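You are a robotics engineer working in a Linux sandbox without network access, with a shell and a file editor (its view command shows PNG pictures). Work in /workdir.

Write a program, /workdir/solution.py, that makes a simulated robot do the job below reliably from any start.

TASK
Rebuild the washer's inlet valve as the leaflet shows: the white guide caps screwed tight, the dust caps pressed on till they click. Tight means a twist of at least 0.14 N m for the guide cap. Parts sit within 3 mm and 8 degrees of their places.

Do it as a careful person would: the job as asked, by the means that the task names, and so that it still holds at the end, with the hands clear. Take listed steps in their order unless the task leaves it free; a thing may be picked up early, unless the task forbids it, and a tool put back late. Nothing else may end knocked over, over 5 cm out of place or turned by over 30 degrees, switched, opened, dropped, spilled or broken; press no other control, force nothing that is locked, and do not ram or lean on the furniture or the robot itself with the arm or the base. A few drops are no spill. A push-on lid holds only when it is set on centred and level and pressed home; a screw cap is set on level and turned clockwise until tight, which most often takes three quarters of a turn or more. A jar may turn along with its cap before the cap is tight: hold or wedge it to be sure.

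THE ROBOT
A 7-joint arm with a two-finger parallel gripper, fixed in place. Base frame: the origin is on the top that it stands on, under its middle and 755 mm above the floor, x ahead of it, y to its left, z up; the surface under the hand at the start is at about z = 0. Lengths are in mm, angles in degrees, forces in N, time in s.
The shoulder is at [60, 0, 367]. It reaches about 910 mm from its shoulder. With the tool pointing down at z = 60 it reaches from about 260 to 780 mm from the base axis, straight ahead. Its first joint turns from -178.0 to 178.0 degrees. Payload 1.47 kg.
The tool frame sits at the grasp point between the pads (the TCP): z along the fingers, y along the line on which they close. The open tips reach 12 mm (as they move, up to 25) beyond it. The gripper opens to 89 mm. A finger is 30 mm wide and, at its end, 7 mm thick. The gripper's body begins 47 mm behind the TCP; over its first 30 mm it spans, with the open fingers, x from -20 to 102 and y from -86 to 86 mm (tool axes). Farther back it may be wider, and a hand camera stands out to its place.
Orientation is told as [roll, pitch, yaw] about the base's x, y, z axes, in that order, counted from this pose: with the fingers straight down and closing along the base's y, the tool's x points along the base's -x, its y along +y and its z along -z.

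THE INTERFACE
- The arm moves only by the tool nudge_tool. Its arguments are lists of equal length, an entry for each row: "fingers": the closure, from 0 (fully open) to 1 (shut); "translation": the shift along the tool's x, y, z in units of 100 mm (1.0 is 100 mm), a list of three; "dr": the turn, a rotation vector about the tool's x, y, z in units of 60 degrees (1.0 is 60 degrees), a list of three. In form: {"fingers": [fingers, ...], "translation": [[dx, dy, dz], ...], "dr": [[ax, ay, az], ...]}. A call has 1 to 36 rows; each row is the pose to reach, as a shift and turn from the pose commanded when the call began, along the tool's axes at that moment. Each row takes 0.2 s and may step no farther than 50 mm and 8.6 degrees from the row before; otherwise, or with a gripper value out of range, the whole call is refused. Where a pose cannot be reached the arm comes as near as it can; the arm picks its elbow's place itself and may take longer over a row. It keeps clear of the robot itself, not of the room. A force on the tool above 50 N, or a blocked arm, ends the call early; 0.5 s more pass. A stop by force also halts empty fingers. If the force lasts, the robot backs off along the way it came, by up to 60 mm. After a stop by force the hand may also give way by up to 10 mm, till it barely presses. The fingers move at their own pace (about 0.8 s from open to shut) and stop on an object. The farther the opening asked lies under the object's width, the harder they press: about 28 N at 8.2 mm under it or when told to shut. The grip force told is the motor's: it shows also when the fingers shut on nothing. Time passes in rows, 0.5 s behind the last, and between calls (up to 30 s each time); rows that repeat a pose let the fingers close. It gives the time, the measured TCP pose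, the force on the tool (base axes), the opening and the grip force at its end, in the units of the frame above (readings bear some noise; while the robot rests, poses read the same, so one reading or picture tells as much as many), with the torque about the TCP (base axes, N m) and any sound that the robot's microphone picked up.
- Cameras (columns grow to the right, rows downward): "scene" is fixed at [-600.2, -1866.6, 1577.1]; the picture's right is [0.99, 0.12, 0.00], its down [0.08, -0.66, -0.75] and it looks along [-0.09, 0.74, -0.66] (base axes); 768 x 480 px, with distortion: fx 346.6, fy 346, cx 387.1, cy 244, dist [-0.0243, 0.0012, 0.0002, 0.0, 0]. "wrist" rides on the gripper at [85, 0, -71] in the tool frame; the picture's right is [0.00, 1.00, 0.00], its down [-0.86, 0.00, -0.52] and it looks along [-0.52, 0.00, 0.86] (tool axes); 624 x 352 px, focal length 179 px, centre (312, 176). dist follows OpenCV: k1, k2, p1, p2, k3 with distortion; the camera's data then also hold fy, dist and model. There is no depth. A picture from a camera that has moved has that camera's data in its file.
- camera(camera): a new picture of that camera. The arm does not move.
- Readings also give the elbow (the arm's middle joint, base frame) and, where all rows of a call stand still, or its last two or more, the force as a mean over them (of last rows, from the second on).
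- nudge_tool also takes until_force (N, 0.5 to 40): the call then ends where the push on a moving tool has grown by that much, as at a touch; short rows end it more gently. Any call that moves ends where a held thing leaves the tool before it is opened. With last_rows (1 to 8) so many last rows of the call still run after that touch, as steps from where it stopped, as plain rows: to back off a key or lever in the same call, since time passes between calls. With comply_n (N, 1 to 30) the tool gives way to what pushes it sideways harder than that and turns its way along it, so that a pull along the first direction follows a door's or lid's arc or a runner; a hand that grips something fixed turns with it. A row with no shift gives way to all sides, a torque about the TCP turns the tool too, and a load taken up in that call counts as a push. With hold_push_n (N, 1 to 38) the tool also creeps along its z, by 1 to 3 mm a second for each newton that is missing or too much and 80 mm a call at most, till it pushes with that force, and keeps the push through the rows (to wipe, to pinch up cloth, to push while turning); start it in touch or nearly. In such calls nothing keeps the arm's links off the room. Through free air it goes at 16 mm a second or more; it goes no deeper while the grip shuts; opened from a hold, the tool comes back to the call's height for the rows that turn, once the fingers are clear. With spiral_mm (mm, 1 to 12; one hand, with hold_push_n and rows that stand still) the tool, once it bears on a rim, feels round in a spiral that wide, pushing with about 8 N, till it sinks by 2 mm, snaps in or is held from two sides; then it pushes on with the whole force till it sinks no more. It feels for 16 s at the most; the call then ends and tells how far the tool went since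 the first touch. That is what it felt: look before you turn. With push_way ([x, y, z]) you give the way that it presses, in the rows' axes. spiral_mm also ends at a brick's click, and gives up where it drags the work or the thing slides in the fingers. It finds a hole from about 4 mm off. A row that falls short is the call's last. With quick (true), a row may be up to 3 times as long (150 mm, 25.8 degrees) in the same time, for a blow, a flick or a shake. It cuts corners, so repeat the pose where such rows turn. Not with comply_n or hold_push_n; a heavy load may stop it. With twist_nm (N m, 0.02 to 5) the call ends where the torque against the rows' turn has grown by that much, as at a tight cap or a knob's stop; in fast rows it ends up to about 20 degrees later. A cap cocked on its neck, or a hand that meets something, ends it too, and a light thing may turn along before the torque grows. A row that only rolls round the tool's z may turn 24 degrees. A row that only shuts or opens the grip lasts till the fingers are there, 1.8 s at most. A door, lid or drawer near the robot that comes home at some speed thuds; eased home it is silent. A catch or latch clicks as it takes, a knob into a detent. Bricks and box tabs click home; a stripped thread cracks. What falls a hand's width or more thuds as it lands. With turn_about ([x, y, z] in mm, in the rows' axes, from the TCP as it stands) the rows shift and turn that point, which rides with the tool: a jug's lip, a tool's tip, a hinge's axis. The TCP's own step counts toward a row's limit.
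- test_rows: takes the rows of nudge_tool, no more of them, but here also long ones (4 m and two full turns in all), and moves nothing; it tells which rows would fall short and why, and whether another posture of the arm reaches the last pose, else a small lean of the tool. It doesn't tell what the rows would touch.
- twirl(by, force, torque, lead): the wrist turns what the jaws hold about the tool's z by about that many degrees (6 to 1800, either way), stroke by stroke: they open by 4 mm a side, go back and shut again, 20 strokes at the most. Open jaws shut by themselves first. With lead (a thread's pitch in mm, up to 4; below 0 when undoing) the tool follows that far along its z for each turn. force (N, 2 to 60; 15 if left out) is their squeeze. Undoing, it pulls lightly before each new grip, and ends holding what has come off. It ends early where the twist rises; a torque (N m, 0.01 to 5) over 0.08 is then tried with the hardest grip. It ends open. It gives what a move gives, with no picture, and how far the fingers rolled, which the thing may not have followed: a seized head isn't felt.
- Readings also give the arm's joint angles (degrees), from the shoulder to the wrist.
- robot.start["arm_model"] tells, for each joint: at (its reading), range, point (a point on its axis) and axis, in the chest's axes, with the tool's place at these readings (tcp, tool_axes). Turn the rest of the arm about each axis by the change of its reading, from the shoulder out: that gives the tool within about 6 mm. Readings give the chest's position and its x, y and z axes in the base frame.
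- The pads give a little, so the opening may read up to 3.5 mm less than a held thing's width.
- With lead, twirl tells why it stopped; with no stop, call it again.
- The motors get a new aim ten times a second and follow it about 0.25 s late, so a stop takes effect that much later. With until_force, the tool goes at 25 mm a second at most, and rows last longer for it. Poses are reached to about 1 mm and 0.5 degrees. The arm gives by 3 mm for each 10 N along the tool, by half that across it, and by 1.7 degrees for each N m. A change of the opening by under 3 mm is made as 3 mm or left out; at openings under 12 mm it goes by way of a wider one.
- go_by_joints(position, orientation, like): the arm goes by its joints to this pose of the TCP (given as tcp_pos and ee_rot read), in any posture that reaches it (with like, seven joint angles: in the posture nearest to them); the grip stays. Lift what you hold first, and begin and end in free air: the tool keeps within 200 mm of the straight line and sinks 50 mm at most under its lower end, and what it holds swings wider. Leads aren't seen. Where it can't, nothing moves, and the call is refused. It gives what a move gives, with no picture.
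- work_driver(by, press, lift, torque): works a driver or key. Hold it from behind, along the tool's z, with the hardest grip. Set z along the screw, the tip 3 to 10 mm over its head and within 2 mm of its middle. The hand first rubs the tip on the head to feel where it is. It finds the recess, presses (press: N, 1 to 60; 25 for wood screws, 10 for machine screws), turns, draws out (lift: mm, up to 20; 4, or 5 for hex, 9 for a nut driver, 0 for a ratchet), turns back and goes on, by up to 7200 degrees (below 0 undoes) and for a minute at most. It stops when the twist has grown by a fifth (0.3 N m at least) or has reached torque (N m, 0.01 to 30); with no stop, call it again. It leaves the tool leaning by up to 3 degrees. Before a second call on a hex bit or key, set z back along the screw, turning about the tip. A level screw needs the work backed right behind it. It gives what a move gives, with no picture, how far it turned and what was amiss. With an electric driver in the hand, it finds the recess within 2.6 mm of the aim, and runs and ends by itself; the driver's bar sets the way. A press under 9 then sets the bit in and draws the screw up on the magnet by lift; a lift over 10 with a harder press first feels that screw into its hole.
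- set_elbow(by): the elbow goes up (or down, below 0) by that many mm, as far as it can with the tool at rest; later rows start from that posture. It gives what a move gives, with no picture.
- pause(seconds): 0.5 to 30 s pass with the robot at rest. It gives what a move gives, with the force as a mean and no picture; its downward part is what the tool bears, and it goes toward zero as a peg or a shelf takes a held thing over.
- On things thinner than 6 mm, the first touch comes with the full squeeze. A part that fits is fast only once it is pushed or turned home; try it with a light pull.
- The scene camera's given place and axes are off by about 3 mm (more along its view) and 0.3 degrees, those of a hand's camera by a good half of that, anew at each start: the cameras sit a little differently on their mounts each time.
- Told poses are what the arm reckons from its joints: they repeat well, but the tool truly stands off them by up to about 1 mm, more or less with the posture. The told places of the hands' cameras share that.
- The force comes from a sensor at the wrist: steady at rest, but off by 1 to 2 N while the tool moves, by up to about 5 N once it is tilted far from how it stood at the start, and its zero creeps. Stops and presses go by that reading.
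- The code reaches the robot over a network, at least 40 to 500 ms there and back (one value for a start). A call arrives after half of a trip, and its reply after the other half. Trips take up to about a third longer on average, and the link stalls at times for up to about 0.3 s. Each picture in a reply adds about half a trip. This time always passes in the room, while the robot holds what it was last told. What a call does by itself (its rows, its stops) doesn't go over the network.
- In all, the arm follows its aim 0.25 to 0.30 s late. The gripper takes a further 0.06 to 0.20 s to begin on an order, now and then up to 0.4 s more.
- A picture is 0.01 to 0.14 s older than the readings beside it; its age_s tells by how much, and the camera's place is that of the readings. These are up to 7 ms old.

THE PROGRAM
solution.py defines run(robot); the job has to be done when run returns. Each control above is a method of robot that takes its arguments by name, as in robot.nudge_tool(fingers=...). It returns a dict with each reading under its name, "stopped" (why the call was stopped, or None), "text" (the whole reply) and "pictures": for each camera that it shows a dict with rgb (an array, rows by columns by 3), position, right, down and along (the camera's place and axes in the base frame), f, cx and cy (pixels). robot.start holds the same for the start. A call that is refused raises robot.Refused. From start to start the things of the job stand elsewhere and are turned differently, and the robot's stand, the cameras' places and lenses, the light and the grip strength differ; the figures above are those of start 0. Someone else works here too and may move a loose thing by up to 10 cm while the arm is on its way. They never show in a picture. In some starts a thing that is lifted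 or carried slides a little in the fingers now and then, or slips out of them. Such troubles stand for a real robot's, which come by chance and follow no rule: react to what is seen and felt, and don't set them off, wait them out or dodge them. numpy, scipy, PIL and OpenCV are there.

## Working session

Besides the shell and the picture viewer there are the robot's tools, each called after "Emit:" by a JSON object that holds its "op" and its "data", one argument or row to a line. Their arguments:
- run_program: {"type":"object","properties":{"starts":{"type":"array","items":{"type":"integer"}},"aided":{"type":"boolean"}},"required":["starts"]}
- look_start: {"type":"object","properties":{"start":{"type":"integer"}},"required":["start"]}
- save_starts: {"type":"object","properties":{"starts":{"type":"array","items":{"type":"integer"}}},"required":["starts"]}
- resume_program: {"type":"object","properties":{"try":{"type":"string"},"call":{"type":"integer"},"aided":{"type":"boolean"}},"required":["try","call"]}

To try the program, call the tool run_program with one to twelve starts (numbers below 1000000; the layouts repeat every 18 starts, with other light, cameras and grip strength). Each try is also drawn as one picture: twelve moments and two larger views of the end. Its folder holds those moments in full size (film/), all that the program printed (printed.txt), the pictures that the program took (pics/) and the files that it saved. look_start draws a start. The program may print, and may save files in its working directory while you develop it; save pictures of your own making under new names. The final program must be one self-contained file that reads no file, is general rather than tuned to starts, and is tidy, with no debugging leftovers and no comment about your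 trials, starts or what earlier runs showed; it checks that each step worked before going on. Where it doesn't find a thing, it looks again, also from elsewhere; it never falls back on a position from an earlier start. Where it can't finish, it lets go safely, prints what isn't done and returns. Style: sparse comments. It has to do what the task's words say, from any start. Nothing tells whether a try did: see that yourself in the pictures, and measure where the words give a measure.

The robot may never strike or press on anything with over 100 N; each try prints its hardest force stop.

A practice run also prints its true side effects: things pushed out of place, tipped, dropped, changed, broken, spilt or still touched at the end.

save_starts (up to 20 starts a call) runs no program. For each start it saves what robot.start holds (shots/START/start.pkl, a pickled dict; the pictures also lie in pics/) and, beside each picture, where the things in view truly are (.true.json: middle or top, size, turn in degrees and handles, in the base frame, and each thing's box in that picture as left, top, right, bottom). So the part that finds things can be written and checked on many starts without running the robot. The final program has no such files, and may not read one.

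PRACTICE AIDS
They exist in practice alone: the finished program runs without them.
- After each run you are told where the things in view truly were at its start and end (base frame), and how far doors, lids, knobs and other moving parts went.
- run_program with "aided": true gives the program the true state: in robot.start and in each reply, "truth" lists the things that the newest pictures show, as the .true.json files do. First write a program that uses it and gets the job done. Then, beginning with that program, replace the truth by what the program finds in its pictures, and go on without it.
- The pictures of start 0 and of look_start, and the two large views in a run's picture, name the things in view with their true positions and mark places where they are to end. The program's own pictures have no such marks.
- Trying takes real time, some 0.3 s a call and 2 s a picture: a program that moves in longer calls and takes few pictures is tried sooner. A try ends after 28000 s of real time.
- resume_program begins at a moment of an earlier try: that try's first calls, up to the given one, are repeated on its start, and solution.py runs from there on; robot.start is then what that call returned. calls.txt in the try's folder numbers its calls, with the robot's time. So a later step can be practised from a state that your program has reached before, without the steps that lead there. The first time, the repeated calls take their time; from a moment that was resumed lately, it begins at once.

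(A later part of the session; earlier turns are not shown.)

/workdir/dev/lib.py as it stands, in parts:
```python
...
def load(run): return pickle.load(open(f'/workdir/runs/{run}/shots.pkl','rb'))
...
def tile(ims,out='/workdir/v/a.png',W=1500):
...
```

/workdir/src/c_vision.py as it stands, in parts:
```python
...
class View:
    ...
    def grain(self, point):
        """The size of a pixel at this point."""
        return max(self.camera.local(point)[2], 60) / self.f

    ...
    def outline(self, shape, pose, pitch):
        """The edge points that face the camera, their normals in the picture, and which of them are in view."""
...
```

```bash
cd /workdir; cat src/c_vision.py; cat dev/lib.py; cat dev/t8.py
```

```text
# ---------------------------------------------------------------- vision

TINTS = {'steel': (0.03, -0.02), 'ivory': (0.10, -0.20), 'green': (-0.40, -0.42), 'wood': (0.52, -0.38),
         'red': (1.00, -0.10), 'yellow': (0.16, -1.00), 'blue': (-0.65, 0.48)}


def sample(image, uv):
    uv = uv.astype(np.float32)
    return cv2.remap(image, uv[..., 0], uv[..., 1], cv2.INTER_LINEAR, borderMode=cv2.BORDER_REPLICATE)


class View:
    """A wrist picture, prepared for matching shapes against its edges and colours."""

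    def __init__(self, picture, tool, gap, mount):
        self.told = Pose(np.array(picture['position'], float), Rotation.from_matrix(
            np.array([picture['right'], picture['down'], picture['along']], float).T).as_matrix())
        self.f, self.centre = picture['f'], np.array([picture['cx'], picture['cy']]) - 0.5
        self.remount(mount)
        fingers = [Block((-87, -110, -150), (30, 110, -45))]
        for side in (-1, 1):
            for width, inner, outer, back, front in ((16, -0.3, 9, 36, -1), (19, 0, 45, 90, 27)):
                y = sorted((side * (gap / 2 + inner), side * (gap / 2 + outer)))
                fingers.append(Block((-width, y[0], tip(gap) - back), (width, y[1], tip(gap) - front)))
        self.in_the_way = [(fingers, tool)]

        rgb = picture['rgb'].astype(np.float32)
        self.size = np.array(rgb.shape[1::-1])
        rgb = cv2.GaussianBlur(rgb, (0, 0), 0.6)
        grey = rgb.mean(2)
        level = cv2.GaussianBlur(grey, (0, 0), 5)[..., None] + 25
        gy, gx = (g / level for g in np.gradient(rgb, axis=(0, 1)))
        self.tensor = np.dstack([(gx * gx).mean(2), (gx * gy).mean(2), (gy * gy).mean(2)])
        self.rgb, self.level = rgb, level[..., 0]
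        tint = np.log((rgb[..., ::2] + 8) / (rgb[..., 1:2] + 8))
        far = np.array([((tint - np.float32(t)) ** 2).sum(2) for t in TINTS.values()])
        near = np.exp((far.min(0) - far) / 0.06)
        self.colour = dict(zip(TINTS, near / near.sum(0)))
        plain = self.colour['steel'] + self.colour['ivory']
        bright = (grey + 8) / (cv2.GaussianBlur(grey, (0, 0), 9) + 8)
        self.colour.update(steel=plain, ivory=plain * np.clip(4 * bright - 3, 0, 1),
                           white=plain * np.clip(3 * bright - 1.7, 0, 1), black=np.clip(3.8 - 4 * bright, 0, 1))

    def remount(self, mount):
        self.camera = Pose(self.told.world(mount[:3]),
                           self.told.axes @ Rotation.from_rotvec(mount[3:], degrees=True).as_matrix())

    def project(self, points):
        q = self.camera.local(points)
        return self.centre + self.f * q[..., :2] / np.maximum(q[..., 2:], 1)

    def grain(self, point):
        """The size of a pixel at this point."""
        return max(self.camera.local(point)[2], 60) / self.f

    def sees(self, points):
        uv = self.project(points)
        seen = ((uv > 3) & (uv < self.size - 4)).all(1)
        for shape, pose in self.in_the_way:
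            seen &= ~hidden(shape, pose, self.camera.at, points)
        return seen

    def outline(self, shape, pose, pitch):
        """The edge points that face the camera, their normals in the picture, and which of them are in view."""
        eye = self.camera.at
        points, along = map(np.concatenate, zip(*(e for piece in shape for e in piece.edges(pose.local(eye), pitch))))
        points, along = pose.world(points), along @ pose.axes.T
        front = ~hidden(shape, pose, eye, points)
        points, along = points[front], along[front]
        normals = (self.project(points + 0.1 * along) - self.project(points))[:, ::-1] * [-1, 1]
        return points, normals / (np.linalg.norm(normals, axis=1, keepdims=True) + 1e-9), self.sees(points)

    def skin(self, shape, pose):
        """Surface points in view, by their colour."""
        eye, found = self.camera.at, {}
        for points, out, colour in (face for piece in shape for face in piece.faces()):
            points = pose.world(points)
            facing = (out @ pose.axes.T) @ (eye - pose.at) > 0.3 * norm(eye - pose.at)
            found.setdefault(colour, []).append(points[facing])
        for colour, points in found.items():
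            points = np.concatenate(points)
            points = points[~hidden(shape, pose, eye, points) & self.sees(points)]
            if len(points) > 2:
                yield colour, points

    def match(self, shape, pose, shifts=np.zeros((1, 3))):
        """How well the shape fits the picture at each shift from the pose, from 0 to 1."""
        size = sum(piece.r for piece in shape if isinstance(piece, Round))
        points, n, seen = self.outline(shape, pose, max(1.5 * self.grain(pose.at), size / 10))
        if seen.sum() < max(8, 0.4 * len(seen)):
            return np.zeros(len(shifts))
        points, n = points[seen], n[seen]
        tensor = sample(self.tensor, self.project(points + shifts[:, None]))
        across = np.maximum((tensor * np.c_[n[:, 0] ** 2, 2 * n[:, 0] * n[:, 1], n[:, 1] ** 2]).sum(2), 0)
        total = tensor[..., 0] + tensor[..., 2]
        edge = ((2 * across - total) / (total + 1e-5) * np.sqrt(total) / (np.sqrt(total) + 0.04)).mean(1)
        tints = [sample(self.colour[colour], self.project(spots + shifts[:, None])).mean(1)
                 for colour, spots in self.skin(shape, pose)]
        return np.maximum(edge, 0) * np.prod(np.add(tints, 0.15) / 1.15, axis=0) ** (1 / max(len(tints), 1))

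    def scan(self, shape, pose, reach, step):
        """The match on a level grid round the pose: the grid's x, its y, and the matches."""
        xs, ys = (np.arange(-r, r + step / 2, step) for r in np.broadcast_to(reach, 2))
        scores = np.zeros((len(xs), len(ys)))
        for i in np.array_split(np.arange(len(xs)), math.ceil(len(xs) * step / 42)):
            for j in np.array_split(np.arange(len(ys)), math.ceil(len(ys) * step / 42)):
                grid = np.stack(np.meshgrid(xs[i], ys[j], 0.0, indexing='ij'), -1).reshape(-1, 3)
                middle = grid.mean(0)
                scores[np.ix_(i, j)] = self.match(shape, pose.shifted(middle), grid - middle).reshape(len(i), -1)
        return pose.at[0] + xs, pose.at[1] + ys, scores

    def edges_near(self, shape, pose, reach):
        """For points of the outline: the point, its normal, the edge found within reach pixels, and a weight."""
        points, n, seen = self.outline(shape, pose, 1.2 * self.grain(pose.at))
        points, n = points[seen], n[seen]
        if not len(points):
            return points, n, n, np.zeros(0)
        uv = self.project(points)
        t = np.arange(-reach - 0.75, reach + 0.8, 0.25)
        line = cv2.remap(self.rgb, *np.float32(uv[:, None] + n[:, None] * t[:, None]).transpose(2, 0, 1), cv2.INTER_CUBIC)
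        slope, t = np.linalg.norm(line[:, 4:] - line[:, :-4], axis=2), t[2:-2]
        a, b, c = slope[:, :-2], slope[:, 1:-1], slope[:, 2:]
        peaks = b * (b >= a) * (b > c)
        k = (peaks * np.exp(-0.5 * (t[1:-1] / reach) ** 2)).argmax(1)
        a, b, c, peak = (m[np.arange(len(k)), k] for m in (a, b, c, peaks))
        offset = t[k + 1] + 0.125 * np.clip((a - c) / np.minimum(a - 2 * b + c, -1e-6), -2, 2)
        strength = peak / sample(self.level, uv[None])[0]
        return points, n, uv + n * offset[:, None], np.clip(strength / 0.15 - 0.25, 0, 1)


def fit(views, shape, place, x, slack, reaches=(1.5, 1.25, 1.0)):
    """Adjusts x, within about slack, until the shape at place(x) lies on the edges in the views."""
    start = x = np.array(x, float)
    for reach in reaches:
        pose = place(x)
        seen = [view.edges_near(shape, pose, reach) for view in views]
        own = [pose.local(points) for points, *_ in seen]

        def misses(x):
            now = place(x)
            return np.concatenate([((view.project(now.world(points)) - uv) * n).sum(1) * weight
                                   for view, points, (_, n, uv, weight) in zip(views, own, seen)]
                                  + [0.3 * (x - start) / slack])

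        x = least_squares(misses, x, loss='cauchy', f_scale=0.35).x
    return x


def settle(view, shape, pose, turns=False):
    """The pose, shifted on the level (and turned) to lie on the edges nearby."""
    def place(x):
        return pose.shifted([x[0], x[1], 0], x[2] * turns)

    return place(fit([view], shape, place, [0, 0, 0], [3, 3, 6]))


def peaks(xs, ys, scores, apart, least):
    size = 2 * int(apart / (xs[1] - xs[0])) + 1
    i, j = np.nonzero((scores == maximum_filter(scores, size)) & (scores > least))
    return sorted(zip(scores[i, j], xs[i], ys[j]), reverse=True)


import pickle,sys,glob,time
for f in ('a_head','b_shapes','c_vision'): exec(compile(open(f'/workdir/src/{f}.py').read(),f,'exec'))
np.set_printoptions(precision=2,suppress=True,linewidth=200)
def rot(rpy): return Rotation.from_euler('xyz', rpy, degrees=True).as_matrix() @ DOWN
def load(run): return pickle.load(open(f'/workdir/runs/{run}/shots.pkl','rb'))
def mk(r,mount=np.zeros(6)):
    v=View(r['pictures']['wrist'],Pose(np.array(r['tcp_pos']),rot(r['ee_rot'])),r['finger_gap'],mount); v.raw=r['pictures']['wrist']['rgb']; return v
def draw(v,items,s=5,pad=8,pitch=1.5):
    U=[]
    for shape,pose in items:
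        p,n,seen=v.outline(shape,pose,pitch); U.append(v.project(p[seen]))
    A=np.concatenate(U)
    if not len(A): return np.zeros((10,10,3),np.uint8)
    lo=np.maximum(A.min(0)-pad,0).astype(int); hi=np.minimum(A.max(0)+pad+1,[624,352]).astype(int)
    if s>20: s=s/max(hi-lo)
    im=cv2.resize(v.raw[lo[1]:hi[1],lo[0]:hi[0]],None,fx=s,fy=s,interpolation=cv2.INTER_CUBIC)
    for u,c in zip(U,[(255,0,255),(0,255,255),(255,255,0)]*20):
        for p in u:
            q=(p-lo+.5)*s-.5; cv2.circle(im,(int(round(q[0])),int(round(q[1]))),1,c,-1)
    return im[::-1,::-1]
def tile(ims,out='/workdir/v/a.png',W=1500):
    rows=[];cur=[];w=0
    for i in ims:
        if cur and w+i.shape[1]>W: rows.append(cur);cur=[];w=0
        cur.append(i);w+=i.shape[1]+3
    rows.append(cur)
    H=sum(max(i.shape[0] for i in r)+3 for r in rows); W=max(sum(i.shape[1]+3 for i in r) for r in rows)
    O=np.zeros((H,W,3),np.uint8);y=0
    for r in rows:
        x=0
        for i in r: O[y:y+i.shape[0],x:x+i.shape[1]]=i; x+=i.shape[1]+3
        y+=max(i.shape[0] for i in r)+3
    cv2.imwrite(out,O[...,::-1])
def shape_of(n):
    if 'coil' in n: return coil(n.split()[0])
    if 'dust' in n: return dust_cap(n.split()[0])
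    return {'valve diaphragm':DIAPHRAGM,'steel plunger':PLUNGER,'guide cap':GUIDE_CAP,'inlet screen':SCREEN}.get(n)
def tpose(t):
    p=upright(*t['centre'][:2],t['foot_top_z'][0],t['yaw'])
    if 'coil' in t['name']: p.at=p.world([0,-1.6,0]).round()
    return p
RUNS=['007_start2','008_start3','008_start4','008_start7','008_start11']
BARE=[SEAT.moved(*s,0) for s in SEATS]+[INLET.moved(*s,0) for s in INLETS]+[PLATE]
def crop(v,P,half,n=240):
    d=np.array(P,float)-v.camera.at; L=np.linalg.norm(d); d/=L
    r=np.cross(d,[0,0,1]); r/=np.linalg.norm(r); dn=np.cross(d,r)
    a,b=np.meshgrid(np.linspace(-half,half,n),np.linspace(-half,half,n))
    uv=v.project(np.array(P)+a[...,None]*r+b[...,None]*dn).astype(np.float32)
    return cv2.remap(v.raw,uv[...,0],uv[...,1],cv2.INTER_LANCZOS4)
from lib import *
def find_body(v,centre,reach):
    step=2
    maps=[]
    for sh in (SEAT,INLET):
        xs,ys,m=v.scan([sh],upright(*centre,0),reach,step); maps.append(maximum_filter(m,3).astype(np.float32))
    best=[]
    for yaw in range(-180,180,2):
        tot=0
        for m,posts in zip(maps,(SEATS,INLETS)):
            for p in posts:
                d=turn('z',yaw)[:2,:2]@p/step
                tot=tot+cv2.warpAffine(m,np.array([[1,0,-d[1]],[0,1,-d[0]]]),m.shape[::-1])
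        i,j=np.unravel_index(tot.argmax(),tot.shape); best.append((tot[i,j]/5,xs[i],ys[j],yaw))
    best.sort(reverse=True)
    return best[0],[b for b in best if abs(wrap(b[3]-best[0][3]))>20][0]
M={}
for run in RUNS:
    S=load(run); t0=time.time()
    tb=[t for t in S[0][1]['truth'] if 'body' in t['name']][0]
    v=mk(S[0][1]); b,b2=find_body(v,(300,-250),(180,300))
    print(run,tb['centre'],tb['yaw'],np.array(b),np.array(b2),'%.1fs'%(time.time()-t0))
    pose=settle(v,BARE,upright(b[1],b[2],0,b[3]),True)
    vs=[mk(r) for t,r in S[:5]]
    # per view coarse, then joint
    x=np.r_[pose.at[:2],pose.yaw,np.zeros(6)]
    def place(x):
        for v in vs: v.remount(x[3:])
        return upright(x[0],x[1],0,x[2])
    x=fit(vs,BARE,place,x,[5,5,5,3,3,3,.5,.5,.5],(6,5,4,3,2.5,2,1.5,1.25,1,1))
    pose=place(x); M[run]=x
    print('   ',x,'%.1fs'%(time.time()-t0))
    for v in vs:
        p=settle(v,BARE,pose,True); print('      ',p.at-pose.at,round(p.yaw-pose.yaw,2),v.match(BARE,pose))
pickle.dump(M,open('v/mounts.pkl','wb'))
tile([draw(v,[(BARE,pose)],s=480) for v in vs])
```

```bash
cd /workdir; cat dev/base2.py; cat dev/e6.py; cat dev/t13.py
```

```text
import math, time, pickle
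import numpy as np
import cv2
from scipy.spatial.transform import Rotation as Rot

DOWN = np.diag([-1.0, 1.0, -1.0])
KNOWN = ('clock', 'tcp_pos', 'ee_rot', 'force', 'wrist_torque', 'finger_gap', 'finger_force', 'joint angles', 'elbow', 'joints allow', 'chest', 'mean force')

def rot(rpy): return Rot.from_euler('xyz', rpy, degrees=True).as_matrix() @ DOWN
def rpy_of(R): return Rot.from_matrix(R @ DOWN).as_euler('xyz', degrees=True)
def tip(gap): return 12 + math.sqrt(55**2 - (gap / 2 - 8.9)**2) - 42.04
def wrap(a, p=360): return (a + p / 2) % p - p / 2

class Arm:
    def __init__(s, robot):
        s.r = robot; s.last = robot.start
        s.gap = robot.start['finger_gap']
        s.cp, s.cR = s.p, s.R
        s.shots = []; s.lost = False
    @property
    def p(s): return np.array(s.last['tcp_pos'], float)
    @property
    def R(s): return rot(s.last['ee_rot'])
    def note(s, reply):
        s.last = reply
        extra = [t[:260] for t in reply['text'].split('\n') if not t.startswith(KNOWN)]
        if extra: print('   >>', extra)
        if 'left the tool' in (reply['stopped'] or ''): s.lost = True
    def move(s, p=None, R=None, gap=None, step=40, dstep=8, hold=1, **kw):
        p = s.cp if p is None else np.array(p, float)
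        R = s.cR if R is None else R
        if gap is not None: s.gap = gap
        while True:
            d = p - s.cp
            w = Rot.from_matrix(s.cR.T @ R).as_rotvec(degrees=True)
            n = max(1, math.ceil(np.linalg.norm(d) / step - 1e-6), math.ceil(np.linalg.norm(w) / dstep - 1e-6))
            f = [k / n for k in range(1, n + 1)][:36 - hold]
            if f[-1] == 1: f += [1] * hold
            s.note(s.r.nudge_tool(fingers=[min(1, max(0, 1 - s.gap / 88.8))] * len(f), translation=[(s.cR.T @ d * k / 100).tolist() for k in f], dr=[(w * k / 60).tolist() for k in f], **kw))
            k = f[-1]
            if s.last['stopped']:
                if np.linalg.norm(w) > 5 * np.linalg.norm(d): k = Rot.from_matrix(s.cR.T @ s.R).as_rotvec(degrees=True) @ w / (w @ w)
                else: k = (s.p - s.cp) @ d / max(d @ d, 1e-9)
            s.cp, s.cR = s.cp + k * d, s.cR @ Rot.from_rotvec(w * k, degrees=True).as_matrix()
            if s.last['stopped']: return False
            if k == 1: return True
    def joints(s, p, R):
        az = math.degrees(math.atan2(p[1], p[0] - 60))
        like = [az, 0, 0, 150, 0, 35, wrap(180 + az - rpy_of(R)[2])]
        try:
            s.note(s.r.go_by_joints(position=list(map(float, p)), orientation=rpy_of(R).tolist(), like=like))
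            s.cp, s.cR = np.array(p, float), R
            if s.last['stopped']: s.cp, s.cR = s.p, s.R
            return not s.last['stopped']
        except s.r.Refused as e:
            print('   refused', np.round(p), rpy_of(R).round(), e)
            return s.move(p, R)
    def show(s, tag=''):
        l = s.last
        print(tag, 't%.0f' % l['clock'], l['tcp_pos'], 'e', (s.p - s.cp).round(1), 'F', l['force'], 'Tz', l['wrist_torque'][2], 'gap', l['finger_gap'], l['finger_force'], 'J', [round(j) for j in l['joint angles']])
    def shot(s, tag, **meta):
        r = s.r.camera(camera='wrist')
        s.show(tag)
        s.shots.append((tag, dict(s.last, pictures=r['pictures'], truth=r.get('truth'), **meta)))
        s.truth = r.get('truth')

def run(robot):
    a = Arm(robot)
    try: job(a, robot)
    finally: pickle.dump(a.shots, open('shots.pkl', 'wb'))

def job(a, robot):
    known = {}
    cur = {}
    R180 = rot([0, 0, 180])
    def look(tag):
        a.shot(tag, **cur)
        new = {}
        for t in a.truth: new.setdefault(t['name'], []).append(t)
        for k, v in new.items():
            if len(v) >= len(known.get(k, [])): known[k] = v
    def near(name, p):
        c = [t for t in a.truth if t['name'] == name] or known[name]
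        return min(c, key=lambda t: np.linalg.norm(np.array(t['centre'])[:len(p)] - p))
    def body():
        t = known['inlet valve body'][0]
        return np.array(t['centre'][:2]), t['yaw']
    def post(u, v):
        c, yaw = body(); y = math.radians(yaw)
        return c + [u * math.cos(y) - v * math.sin(y), u * math.sin(y) + v * math.cos(y)]
    def tcp(xy, z, R, gap): return np.r_[xy, z] - R[:, 2] * tip(gap)
    def rise(z): 
        if a.cp[2] < z: a.move(np.r_[a.cp[:2], z], hold=0)
    def straighten():
        j = a.last['joint angles']
        if abs(j[2]) > 50:
            rise(140); a.move([300, a.cp[1], 240], R180); a.joints(a.cp, R180); a.show('straight')
    def over():
        rise(140); a.move([300, -250, 250], R180, gap=88.8); look('over')
    def axis(t):
        xy = np.array(t['centre'][:2], float); y = math.radians(t['yaw'] + 90)
        return xy - 1.6 * np.array([math.cos(y), math.sin(y)]) * ('coil' in t['name'])
    def roll(by, drop=0, **kw):
        for k in range(math.ceil(abs(by) / 170), 0, -1):
            d = by / k; by -= d
            if not a.move(a.cp - [0, 0, drop * d / 360], a.cR @ Rot.from_euler('z', d, degrees=True).as_matrix(), hold=0, **kw): return False
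        return True
    p = a.p
    a.move([min(p[0], 380), min(p[1], -200), 330])
    a.joints([300, -250, 250], R180); look('over')
    c, _ = body()
    a.move([c[0] + 20, c[1], 120], R180); look('calib')
    a.move([c[0], c[1], 120])
    for by in (-80, 160, 80):
        roll(by, dstep=24); look('calib')
    roll(-160, dstep=24); rise(150)
    a.move([290, c[1] - 290, 150], R180); look('survey')
    a.move([290, c[1] + 290, 150], R180); look('survey')
    seats = [(-64, -20), (0, -20), (64, -20)]; inlets = [(-36, 45), (36, 45)]
    plan = [('valve diaphragm', s, 14, 9.5, 16, 6.5, 46, 40) for s in seats]
    plan += [('steel plunger', s, 9, 0, 30, 14, 56, 47) for s in seats]
    plan += [('guide cap', s, 38, 29, 28, 16, 77, 40.3) for s in seats]
    plan += [(n + ' solenoid coil', s, 31, 22, 28, 18, 94, 62) for n, s in zip(('red', 'yellow', 'blue'), seats)]
    plan += [('inlet screen', s, 3, 0, 22, 8, 56, 46) for s in inlets]
    plan += [(n + ' dust cap', s, 32, 23, 39, 20, 68, 35) for n, s in zip(('red', 'blue'), inlets)]
    first = {k: [t['centre'] for t in v] for k, v in known.items()}
    for idx, (name, s, w, shut, h, depth, mouth, bottom) in enumerate(plan):
      xy = np.array(first[name].pop(0)[:2])
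      for attempt in range(4):
        print('=====', name, s)
        cur.update(part=name, slot=s, idx=idx)
        straighten()
        r = np.linalg.norm(xy - [60, 0])
        tilt = float(np.clip((250 - r) * 0.14, 0, 16))
        if 'plunger' in name or 'diaph' in name: tilt = max(tilt, 6)
        yaw = 90 if name == 'inlet screen' else 180
        R = rot([0, -tilt, yaw])
        zg = 5 + h - depth
        rad = xy - [60, 0]; out = xy + rad / r * max(0, 230 - r)
        rise(135)
        a.move(tcp(out, 110, R, w), R, gap=w + 22, hold=0)
        a.move(tcp(xy, max(zg + 35, 75 if name == 'guide cap' else 0), R, w)); look('pre')
        t = near(name, xy); print('   truth', t['centre'], t['yaw'], t['tilt'])
        if t['tilt'] > 10: print('   LYING'); break
        if np.linalg.norm(axis(t) - xy) > 8:
            print('   MOVED', xy); over(); print([(t['centre'], t['yaw'], t['tilt']) for t in a.truth if t['name'] == name])
            c = [t for t in a.truth if t['name'] == name and t['foot_top_z'][0] < 12 and all(np.linalg.norm(np.array(t['centre']) - q) > 4 for q in first[name])]
            if not c: break
            xy = axis(c[0]); continue
        xy = axis(t); z0 = t['foot_top_z'][0]; zg = z0 + h - depth
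        if 'coil' in name or 'screen' in name: R = rot([0, -tilt, yaw + wrap(t['yaw'] + 90, 180)])
        y0 = rpy_of(R)[2] - t['yaw']
        a.move(tcp(xy, zg + 12, R, w), R, gap=w + 14, step=15, hold=0); a.move(tcp(xy, zg, R, w), step=6)
        a.move(gap=shut, hold=2); a.lost = False; look('shut')
        a.move(tcp(xy, zg + 22, R, w), step=10, hold=0)
        off = zg - z0
        safe = 70 if idx < 6 else 104
        a.lost or a.move(tcp(out, off + safe + 5, R, w), step=25, hold=0)
        tg = post(*s)
        R = rot([0, -tilt, body()[1] + y0 if 'coil' in name or 'screen' in name else 180])
        a.lost or a.move(tcp(tg, off + max(safe + 5, mouth + 25), R, w), R, step=30)
        a.lost or a.move(tcp(tg, off + mouth + 25, R, w))
        look('hover')
        t = near(name, a.p); 
        print('   truth', t['centre'], t['yaw'], t['tilt'], 'in hand', (np.r_[axis(t), t['foot_top_z'][0]] - (a.p + R[:, 2] * tip(w) - [0, 0, off])).round(1), 'body', body())
        if a.lost or a.last['finger_force'] < 1 or a.last['finger_gap'] < 1:
            print('LOST'); over(); print([(t['centre'], t['yaw'], t['tilt']) for t in a.truth if t['name'] == name])
            c = [t for t in a.truth if t['name'] == name and t['foot_top_z'][0] < 12 and all(np.linalg.norm(np.array(t['centre']) - q) > 4 for q in first[name])]
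            if not c: break
            xy = axis(c[0]); continue
        if np.linalg.norm(post(*s) - tg) > 5:
            print('   BODY MOVED'); a.move(tcp(tg, off + 112, R, w)); a.move(tcp(post(*s), off + 112, R, w))
        tg = post(*s)
        a.move(tcp(tg, off + mouth + 8, R, w), step=10, hold=0)
        for k in range(3):
            a.move(tcp(tg, off + bottom - 3, R, w), step=1.2, until_force=3.5, hold=0); a.show('down')
            b = a.p[2] + R[2, 2] * tip(w) - off
            print('   bottom at', round(b, 1), 'of', bottom)
            if b < bottom + 1.5: break
        if name == 'guide cap':
            total = 0
            for k in range(7):
                j0 = a.last['joint angles'][6]; y0 = a.last['ee_rot'][2]
                by = 135 - j0
                ok = roll(by, 2, dstep=20 if total + by < 950 else 10, twist_nm=0.1)
                total += (y0 - a.last['ee_rot'][2]) % 360
                a.show('  turn %.0f' % total)
                if not ok: break
                a.move(gap=w + 9, hold=1)
                roll(-135 - a.last['joint angles'][6], dstep=24)
                a.move(gap=shut, hold=1)
            T = []
            for k in range(15):
                roll(3); total += 3; T.append(a.last['wrist_torque'][2])
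                if T[-1] > 0.3: break
            print('   tighten', total, T)
            a.move(gap=w + 10, hold=1); a.move(np.r_[a.cp[:2], 135], step=20, hold=0)
            az = math.degrees(math.atan2(tg[1], tg[0] - 60)); j = a.last['joint angles'][6]
            by = wrap(a.last['ee_rot'][2] - 180); by = az - j + wrap(j + by - az)
            roll(by, dstep=24)
        if 'dust' in name:
            a.move(gap=w + 10, hold=1); a.move(np.r_[a.cp[:2], 108], step=15, hold=0)
            a.move(gap=0, hold=1); a.move(tcp(tg, 70, R, 0), step=1.2, until_force=3.5, hold=0)
            for k in range(8):
                a.move(a.cp - [0, 0, 2], step=1); print('     ', round(a.p[2] - tip(0), 1), a.last['force'])
                if a.last['force'][2] > 42 or 'snap' in a.last['text']: break
            a.move(np.r_[a.cp[:2], 110], step=15, hold=0)
        a.move(gap=w + 10, hold=1)
        a.move(np.r_[a.cp[:2], max(a.cp[2] + 30, 135 if idx > 5 else 0)], step=15, hold=0); a.move(gap=50, hold=1); look('after')
        t = near(name, tg); print('   truth', t['centre'], t['yaw'], t['tilt'], t['foot_top_z'], 'aim', tg.round(1), 'body', body())
        break
    over()
from lib import *
M=pickle.load(open('v/mounts.pkl','rb'))
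HOME={'valve diaphragm':40,'steel plunger':47,'guide cap':34,'coil':62,'inlet screen':46,'dust':34}
GRIP={'valve diaphragm':9.5,'steel plunger':16,'guide cap':12,'coil':10,'inlet screen':14,'dust':19}
key=lambda n:'coil' if 'coil' in n else 'dust' if 'dust' in n else n
E={};H={};A={};B={};ims=[];ims2=[]
for run in RUNS[1:]:
    S=load(run); body=list(BARE); bp=upright(*M[run][:2],0,M[run][2])
    for tag,r in S:
        if tag not in('pre','shut','hover','after'): continue
        n=r['part']; k=key(n); v=mk(r,M[run][3:]); sh=shape_of(n)
        tool=v.in_the_way[0][1]
        if tag=='pre':
            t=min([t for t in r['truth'] if t['name']==n],key=lambda t:norm(np.array(t['centre'][:2])-r['tcp_pos'][:2])); tp=tpose(t)
            s2=sh+[HOLDER]*('plung' in n)
            xs,ys,m=v.scan(s2,tp.shifted([.3,-.2,0]),10,0.6); P=peaks(xs,ys,m,3,0)
            p=settle(v,s2,upright(P[0][1],P[0][2],5,-90),k in('coil','inlet screen'))
            E.setdefault(k,[]).append(np.r_[P[0][0],P[1][0] if len(P)>1 else 0,(p.at-tp.at)[:2],p.yaw+90]); part=p
        if tag=='shut':
            own=Pose(tool.local(part.at),tool.axes.T@part.axes); own.at[1]=0
        if tag in('shut','hover'):
            held=Pose(tool.world(own.at),tool.axes@own.axes)
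            dz=np.arange(-10,4,.25); m=v.match(sh,held,dz[:,None]*UP)
            H.setdefault((k,tag),[]).append((m.max(),dz[m.argmax()]))
            if tag=='hover' and run in RUNS[1:3] and r['idx'] in (1,4,7,10,12,15): ims.append(draw(v,[(sh,held)],s=240,pitch=2))
        if tag in('hover','after'):
            if tag=='hover': v.in_the_way.append((sh,held))
            xs,ys,m=v.scan(body,bp,6,1.0); P=peaks(xs,ys,m,3,0)
            q=settle(v,body,upright(P[0][1],P[0][2],0,bp.yaw),True)
            tb=[t for t in r['truth'] if 'body' in t['name']][0]
            B.setdefault((k,tag),[]).append(np.r_[P[0][0],(q.at-bp.at)[:2],q.yaw-bp.yaw]); bp=q
        if tag=='after':
            pp=Pose(bp.world([*r['slot'],HOME[k]]),bp.axes); v.in_the_way.append((body,bp))
            dz=np.arange(-3,20,.25); m=v.match(sh,pp,dz[:,None]*UP)
            A.setdefault(k,[]).append((m.max(),dz[m.argmax()],m[dz>3].max()))
            body=body+[p.moved(*r['slot'],HOME[k]) for p in sh]
            if run==RUNS[4] and r['idx'] in (1,4,7,10,12,15): ims2.append(draw(v,[(body,bp)],s=490,pitch=2.5))
for T in (E,H,B,A):
    print()
    for k,e in T.items(): e=np.array(e); print(k,len(e),'min',e[:,0].min().round(2),'mean',e.mean(0),'sd',e.std(0))
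tile(ims+ims2,W=1500)
```

```bash
cd /workdir; python - <<'E'
import re
s=open('src/c_vision.py').read()
s=s.replace("""        size = sum(piece.r for piece in shape if isinstance(piece, Round))
        points, n, seen = self.outline(shape, pose, max(1.5 * self.grain(pose.at), size / 10))
        if seen.sum() < max(8, 0.4 * len(seen)):""","""        size = sum(piece.r for piece in shape if isinstance(piece, Round))
        points, n, seen = self.outline(shape, pose, max(1.5 * self.grain(pose.at), min(size / 10, 3)))
        if seen.sum() < np.clip(0.4 * len(seen), 8, 60):""")
open('src/c_vision.py','w').write(s)
E
cd dev; ls v; time python t13.py
```

```text
a.png
b.png
c.png
he0.npy
mounts.pkl

valve diaphragm 12 min 0.69 mean [ 0.73  0.04 -0.21  0.21  0.  ] sd [0.02 0.03 0.28 0.28 0.  ]
steel plunger 12 min 0.29 mean [0.34 0.11 0.43 0.22 0.  ] sd [0.04 0.02 0.37 0.29 0.  ]
guide cap 12 min 0.59 mean [0.64 0.07 0.09 0.37 0.  ] sd [0.03 0.04 0.31 0.31 0.  ]
coil 12 min 0.4 mean [ 0.48  0.   -0.16  0.28 -0.07] sd [0.05 0.   0.31 0.38 0.49]
inlet screen 8 min 0.44 mean [0.52 0.04 0.02 0.36 0.07] sd [0.04 0.02 0.18 0.35 0.3 ]
dust 8 min 0.66 mean [ 0.7   0.   -0.07  0.08  0.  ] sd [0.02 0.   0.12 0.39 0.  ]

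('valve diaphragm', 'shut') 12 min 0.32 mean [0.38 0.15] sd [0.04 0.24]
('valve diaphragm', 'hover') 12 min 0.39 mean [0.44 0.56] sd [0.03 0.23]
('steel plunger', 'shut') 12 min 0.15 mean [0.21 2.08] sd [0.05 0.77]
('steel plunger', 'hover') 12 min 0.31 mean [0.44 2.12] sd [0.08 0.35]
('guide cap', 'shut') 12 min 0.42 mean [0.5  0.19] sd [0.05 0.31]
('guide cap', 'hover') 12 min 0.45 mean [0.49 0.29] sd [0.03 0.38]
('coil', 'shut') 12 min 0.44 mean [ 0.48 -0.25] sd [0.03 0.43]
('coil', 'hover') 12 min 0.44 mean [0.51 0.  ] sd [0.04 0.56]
('inlet screen', 'shut') 8 min 0.0 mean [ 0.35 -0.38] sd [0.14 3.65]
('inlet screen', 'hover') 8 min 0.0 mean [ 0.34 -3.47] sd [0.27 5.15]
('dust', 'shut') 8 min 0.59 mean [0.61 0.16] sd [0.01 0.28]
('dust', 'hover') 8 min 0.51 mean [0.53 0.16] sd [0.02 0.21]

('valve diaphragm', 'hover') 12 min 0.6 mean [ 0.64 -0.02 -0.12  0.02] sd [0.02 0.38 0.2  0.13]
('valve diaphragm', 'after') 12 min 0.59 mean [ 0.63  0.07  0.02 -0.01] sd [0.02 0.18 0.18 0.05]
('steel plunger', 'hover') 12 min 0.52 mean [ 0.58  0.01  0.06 -0.05] sd [0.03 0.43 0.19 0.08]
('steel plunger', 'after') 12 min 0.52 mean [ 0.56 -0.03  0.02  0.  ] sd [0.03 0.15 0.15 0.05]
('guide cap', 'hover') 12 min 0.51 mean [ 0.55  0.02 -0.03  0.02] sd [0.02 0.38 0.22 0.08]
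('guide cap', 'after') 12 min 0.27 mean [ 0.37  0.01  0.37 -0.13] sd [0.1  0.13 0.41 0.14]
('coil', 'hover') 12 min 0.36 mean [ 0.44 -0.02 -0.06  0.01] sd [0.08 0.47 0.09 0.06]
('coil', 'after') 12 min 0.35 mean [ 0.44 -0.05  0.05 -0.01] sd [0.07 0.18 0.18 0.09]
('inlet screen', 'hover') 8 min 0.34 mean [ 0.36  0.11 -0.04 -0.09] sd [0.01 0.4  0.26 0.17]
('inlet screen', 'after') 8 min 0.25 mean [ 0.35 -0.1   0.08  0.07] sd [0.07 0.2  0.28 0.09]
('dust', 'hover') 8 min 0.29 mean [ 0.41  0.16 -0.03  0.04] sd [0.08 0.3  0.28 0.18]
('dust', 'after') 8 min 0.18 mean [ 0.23 -0.25  0.08  0.03] sd [0.04 0.18 0.23 0.16]

valve diaphragm 12 min 0.53 mean [0.58 0.4  0.3 ] sd [0.02 0.39 0.05]
steel plunger 12 min 0.17 mean [ 0.34 -0.56  0.22] sd [0.07 0.54 0.06]
guide cap 12 min 0.32 mean [0.37 0.08 0.33] sd [0.04 0.75 0.03]
coil 12 min 0.22 mean [0.31 0.83 0.25] sd [0.04 0.78 0.04]
inlet screen 8 min 0.47 mean [0.52 0.59 0.45] sd [0.03 0.62 0.05]
dust 8 min 0.64 mean [0.68 0.03 0.6 ] sd [0.03 0.47 0.01]
real	0m30.374s
user	0m28.490s
sys	0m0.350s
```

View /workdir/v/a.png

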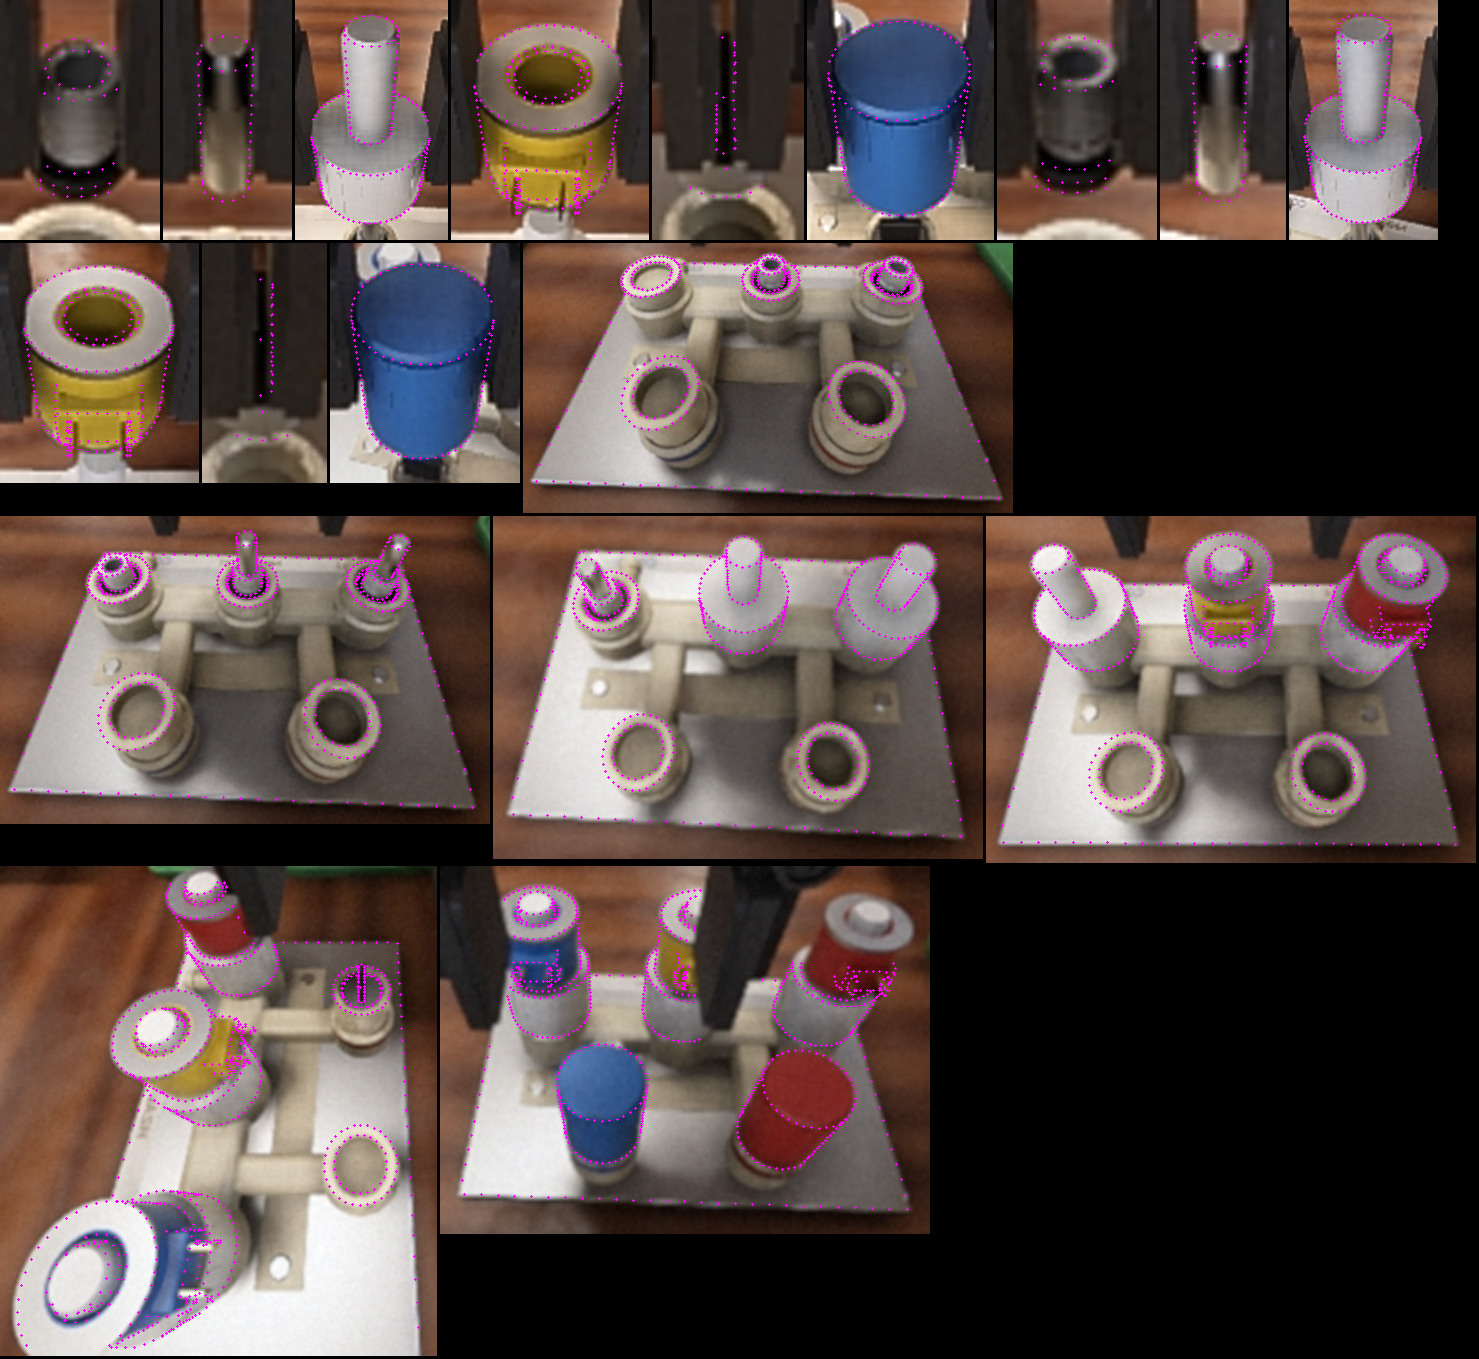

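```bash
cd /workdir/dev; cat > t14.py <<'E'
from lib import *
S=load('008_start3')
ims=[cv2.resize(S[i][1]['pictures']['wrist']['rgb'][::-1,::-1],None,fx=1.2,fy=1.2,interpolation=cv2.INTER_CUBIC) for i in (0,5,6,1)]
tile(ims,W=1520)
for t in S[0][1]['truth']: print({k:v for k,v in t.items() if k not in('box',)})
print(S[8][1]['text'])
E
python t14.py | cut -c1-260 | tail -42; ls ../runs/008_start3 ../runs/008_start3/pics | head -30; head -c 1200 ../runs/008_start3/calls.txt
```

```text
{'name': 'inlet valve body', 'centre': [281.0, -284.0, 28.0], 'size': [200.0, 136.0, 56.0], 'yaw': -91.0, 'tilt': 0, 'foot_top_z': [0.0, 56.0]}
{'name': 'valve diaphragm', 'centre': [230.0, 60.0, 13.0], 'size': [20.0, 20.0, 16.0], 'yaw': -90.0, 'tilt': 0, 'foot_top_z': [5.0, 21.0]}
{'name': 'steel plunger', 'centre': [290.0, 60.0, 20.0], 'size': [9.0, 9.0, 30.0], 'yaw': -90.0, 'tilt': 0, 'foot_top_z': [5.0, 35.0]}
{'name': 'red solenoid coil', 'centre': [347.0, -595.0, 19.0], 'size': [31.0, 34.0, 28.0], 'yaw': -90.0, 'tilt': 0, 'foot_top_z': [5.0, 33.0]}
{'name': 'valve diaphragm', 'centre': [230.0, -5.0, 13.0], 'size': [20.0, 20.0, 16.0], 'yaw': -90.0, 'tilt': 0, 'foot_top_z': [5.0, 21.0]}
{'name': 'steel plunger', 'centre': [290.0, -5.0, 20.0], 'size': [9.0, 9.0, 30.0], 'yaw': -90.0, 'tilt': 0, 'foot_top_z': [5.0, 35.0]}
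{'name': 'yellow solenoid coil', 'centre': [347.0, -660.0, 19.0], 'size': [31.0, 34.0, 28.0], 'yaw': -90.0, 'tilt': 0, 'foot_top_z': [5.0, 33.0]}
{'name': 'valve diaphragm', 'centre': [230.0, -70.0, 13.0], 'size': [20.0, 20.0, 16.0], 'yaw': -90.0, 'tilt': 0, 'foot_top_z': [5.0, 21.0]}
{'name': 'steel plunger', 'centre': [290.0, -70.0, 20.0], 'size': [9.0, 9.0, 30.0], 'yaw': -90.0, 'tilt': 0, 'foot_top_z': [5.0, 35.0]}
{'name': 'blue solenoid coil', 'centre': [347.0, -530.0, 19.0], 'size': [31.0, 34.0, 28.0], 'yaw': -90.0, 'tilt': 0, 'foot_top_z': [5.0, 33.0]}
{'name': 'inlet screen', 'centre': [285.0, -560.0, 16.0], 'size': [18.0, 18.0, 22.0], 'yaw': -90.0, 'tilt': 0, 'foot_top_z': [5.0, 27.0]}
{'name': 'inlet screen', 'centre': [285.0, -630.0, 16.0], 'size': [18.0, 18.0, 22.0], 'yaw': -90.0, 'tilt': 0, 'foot_top_z': [5.0, 27.0]}
{'name': 'guide cap', 'centre': [350.0, 65.0, 35.0], 'size': [38.0, 38.0, 60.0], 'yaw': -90.0, 'tilt': 0, 'foot_top_z': [5.0, 65.0]}
{'name': 'guide cap', 'centre': [350.0, -5.0, 35.0], 'size': [38.0, 38.0, 60.0], 'yaw': -90.0, 'tilt': 0, 'foot_top_z': [5.0, 65.0]}
{'name': 'guide cap', 'centre': [350.0, -75.0, 35.0], 'size': [38.0, 38.0, 60.0], 'yaw': -90.0, 'tilt': 0, 'foot_top_z': [5.0, 65.0]}
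{'name': 'red dust cap', 'centre': [228.0, -630.0, 25.0], 'size': [32.0, 32.0, 39.0], 'yaw': -90.0, 'tilt': 0, 'foot_top_z': [5.0, 44.0]}
clock: 31.8
tcp_pos: [234.4, 60.1, 39.2]
ee_rot: [0.1, -9.8, 180.0]
force: [0.0, 0.1, 0.9]
mean force: [-0.15, 0.1, 0.66]
wrist_torque: [-0.04, -0.03, 0.0]
finger_gap: 10.0
finger_force: 6.6
joint angles: [-0.5, 11.9, 12.0, 174.6, -10.4, 3.4, 21.9]
elbow: [170.9, 9.9, 642.8]
joints allow a turn about the tool's z of: [200.0, -240.0]
chest position: [-0.0, -0.0, 367.1]
chest axes: [[1.0, 0.0, 0.0], [0.0, 1.0, 0.0], [0.0, 0.0, 1.0]]
../runs/008_start3:
calls.txt
film
film.png
pics
printed.txt
shots.pkl
solution.py

../runs/008_start3/pics:
000_scene.json
000_scene.png
000_wrist.json
000_wrist.png
003_wrist.json
003_wrist.png
006_wrist.json
006_wrist.png
009_wrist.json
009_wrist.png
012_wrist.json
012_wrist.png
014_wrist.json
014_wrist.png
019_wrist.json
019_wrist.png
022_wrist.json
022_wrist.png
025_wrist.json
025_wrist.png
1 1.1 s nudge_tool
2 4.5 s go_by_joints
3 4.7 s camera
4 6.6 s nudge_tool
5 6.8 s camera
6 8.0 s nudge_tool
7 9.5 s nudge_tool
8 9.7 s camera
9 11.9 s nudge_tool
10 12.2 s camera
11 13.8 s nudge_tool
12 13.9 s camera
13 16.2 s nudge_tool
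14 17.1 s nudge_tool
15 19.6 s nudge_tool
16 19.8 s camera
17 23.8 s nudge_tool
18 24.1 s camera
19 25.8 s nudge_tool
20 27.1 s nudge_tool
21 27.3 s camera
22 28.5 s nudge_tool
23 29.9 s nudge_tool
24 31.8 s nudge_tool
25 32.0 s camera
26 34.0 s nudge_tool
27 35.3 s nudge_tool
28 38.2 s nudge_tool
29 39.4 s nudge_tool
30 39.6 s camera
31 40.8 s nudge_tool
32 44.4 s nudge_tool
33 45.7 s nudge_tool
34 46.9 s nudge_tool
35 48.4 s nudge_tool
36 48.6 s camera
37 49.6 s nudge_tool
38 52.3 s nudge_tool
39 53.9 s nudge_tool
40 54.0 s camera
41 56.0 s nudge_tool
42 57.4 s nudge_tool
43 59.1 s nudge_tool
44 59.3 s camera
45 60.7 s nudge_tool
46 62.4 s nudge_tool
47 65.3 s nudge_tool
48 66.5 s nudge_tool
49 66.7 s camera
50 67.9 s nudge_tool
51 70.8 s nudge_tool
52 72.8 s nudge_tool
53 74.1 s nudge_tool
54 75.2 s nudge_tool
55 76.7 s nudge_tool
56 76.9 s camera
57 78.0 s nudge_tool
58 79.9 s nudge_tool
59 81.2 s nudge_tool
60 81.4 s camera
61 82.8 s nudge_too
```

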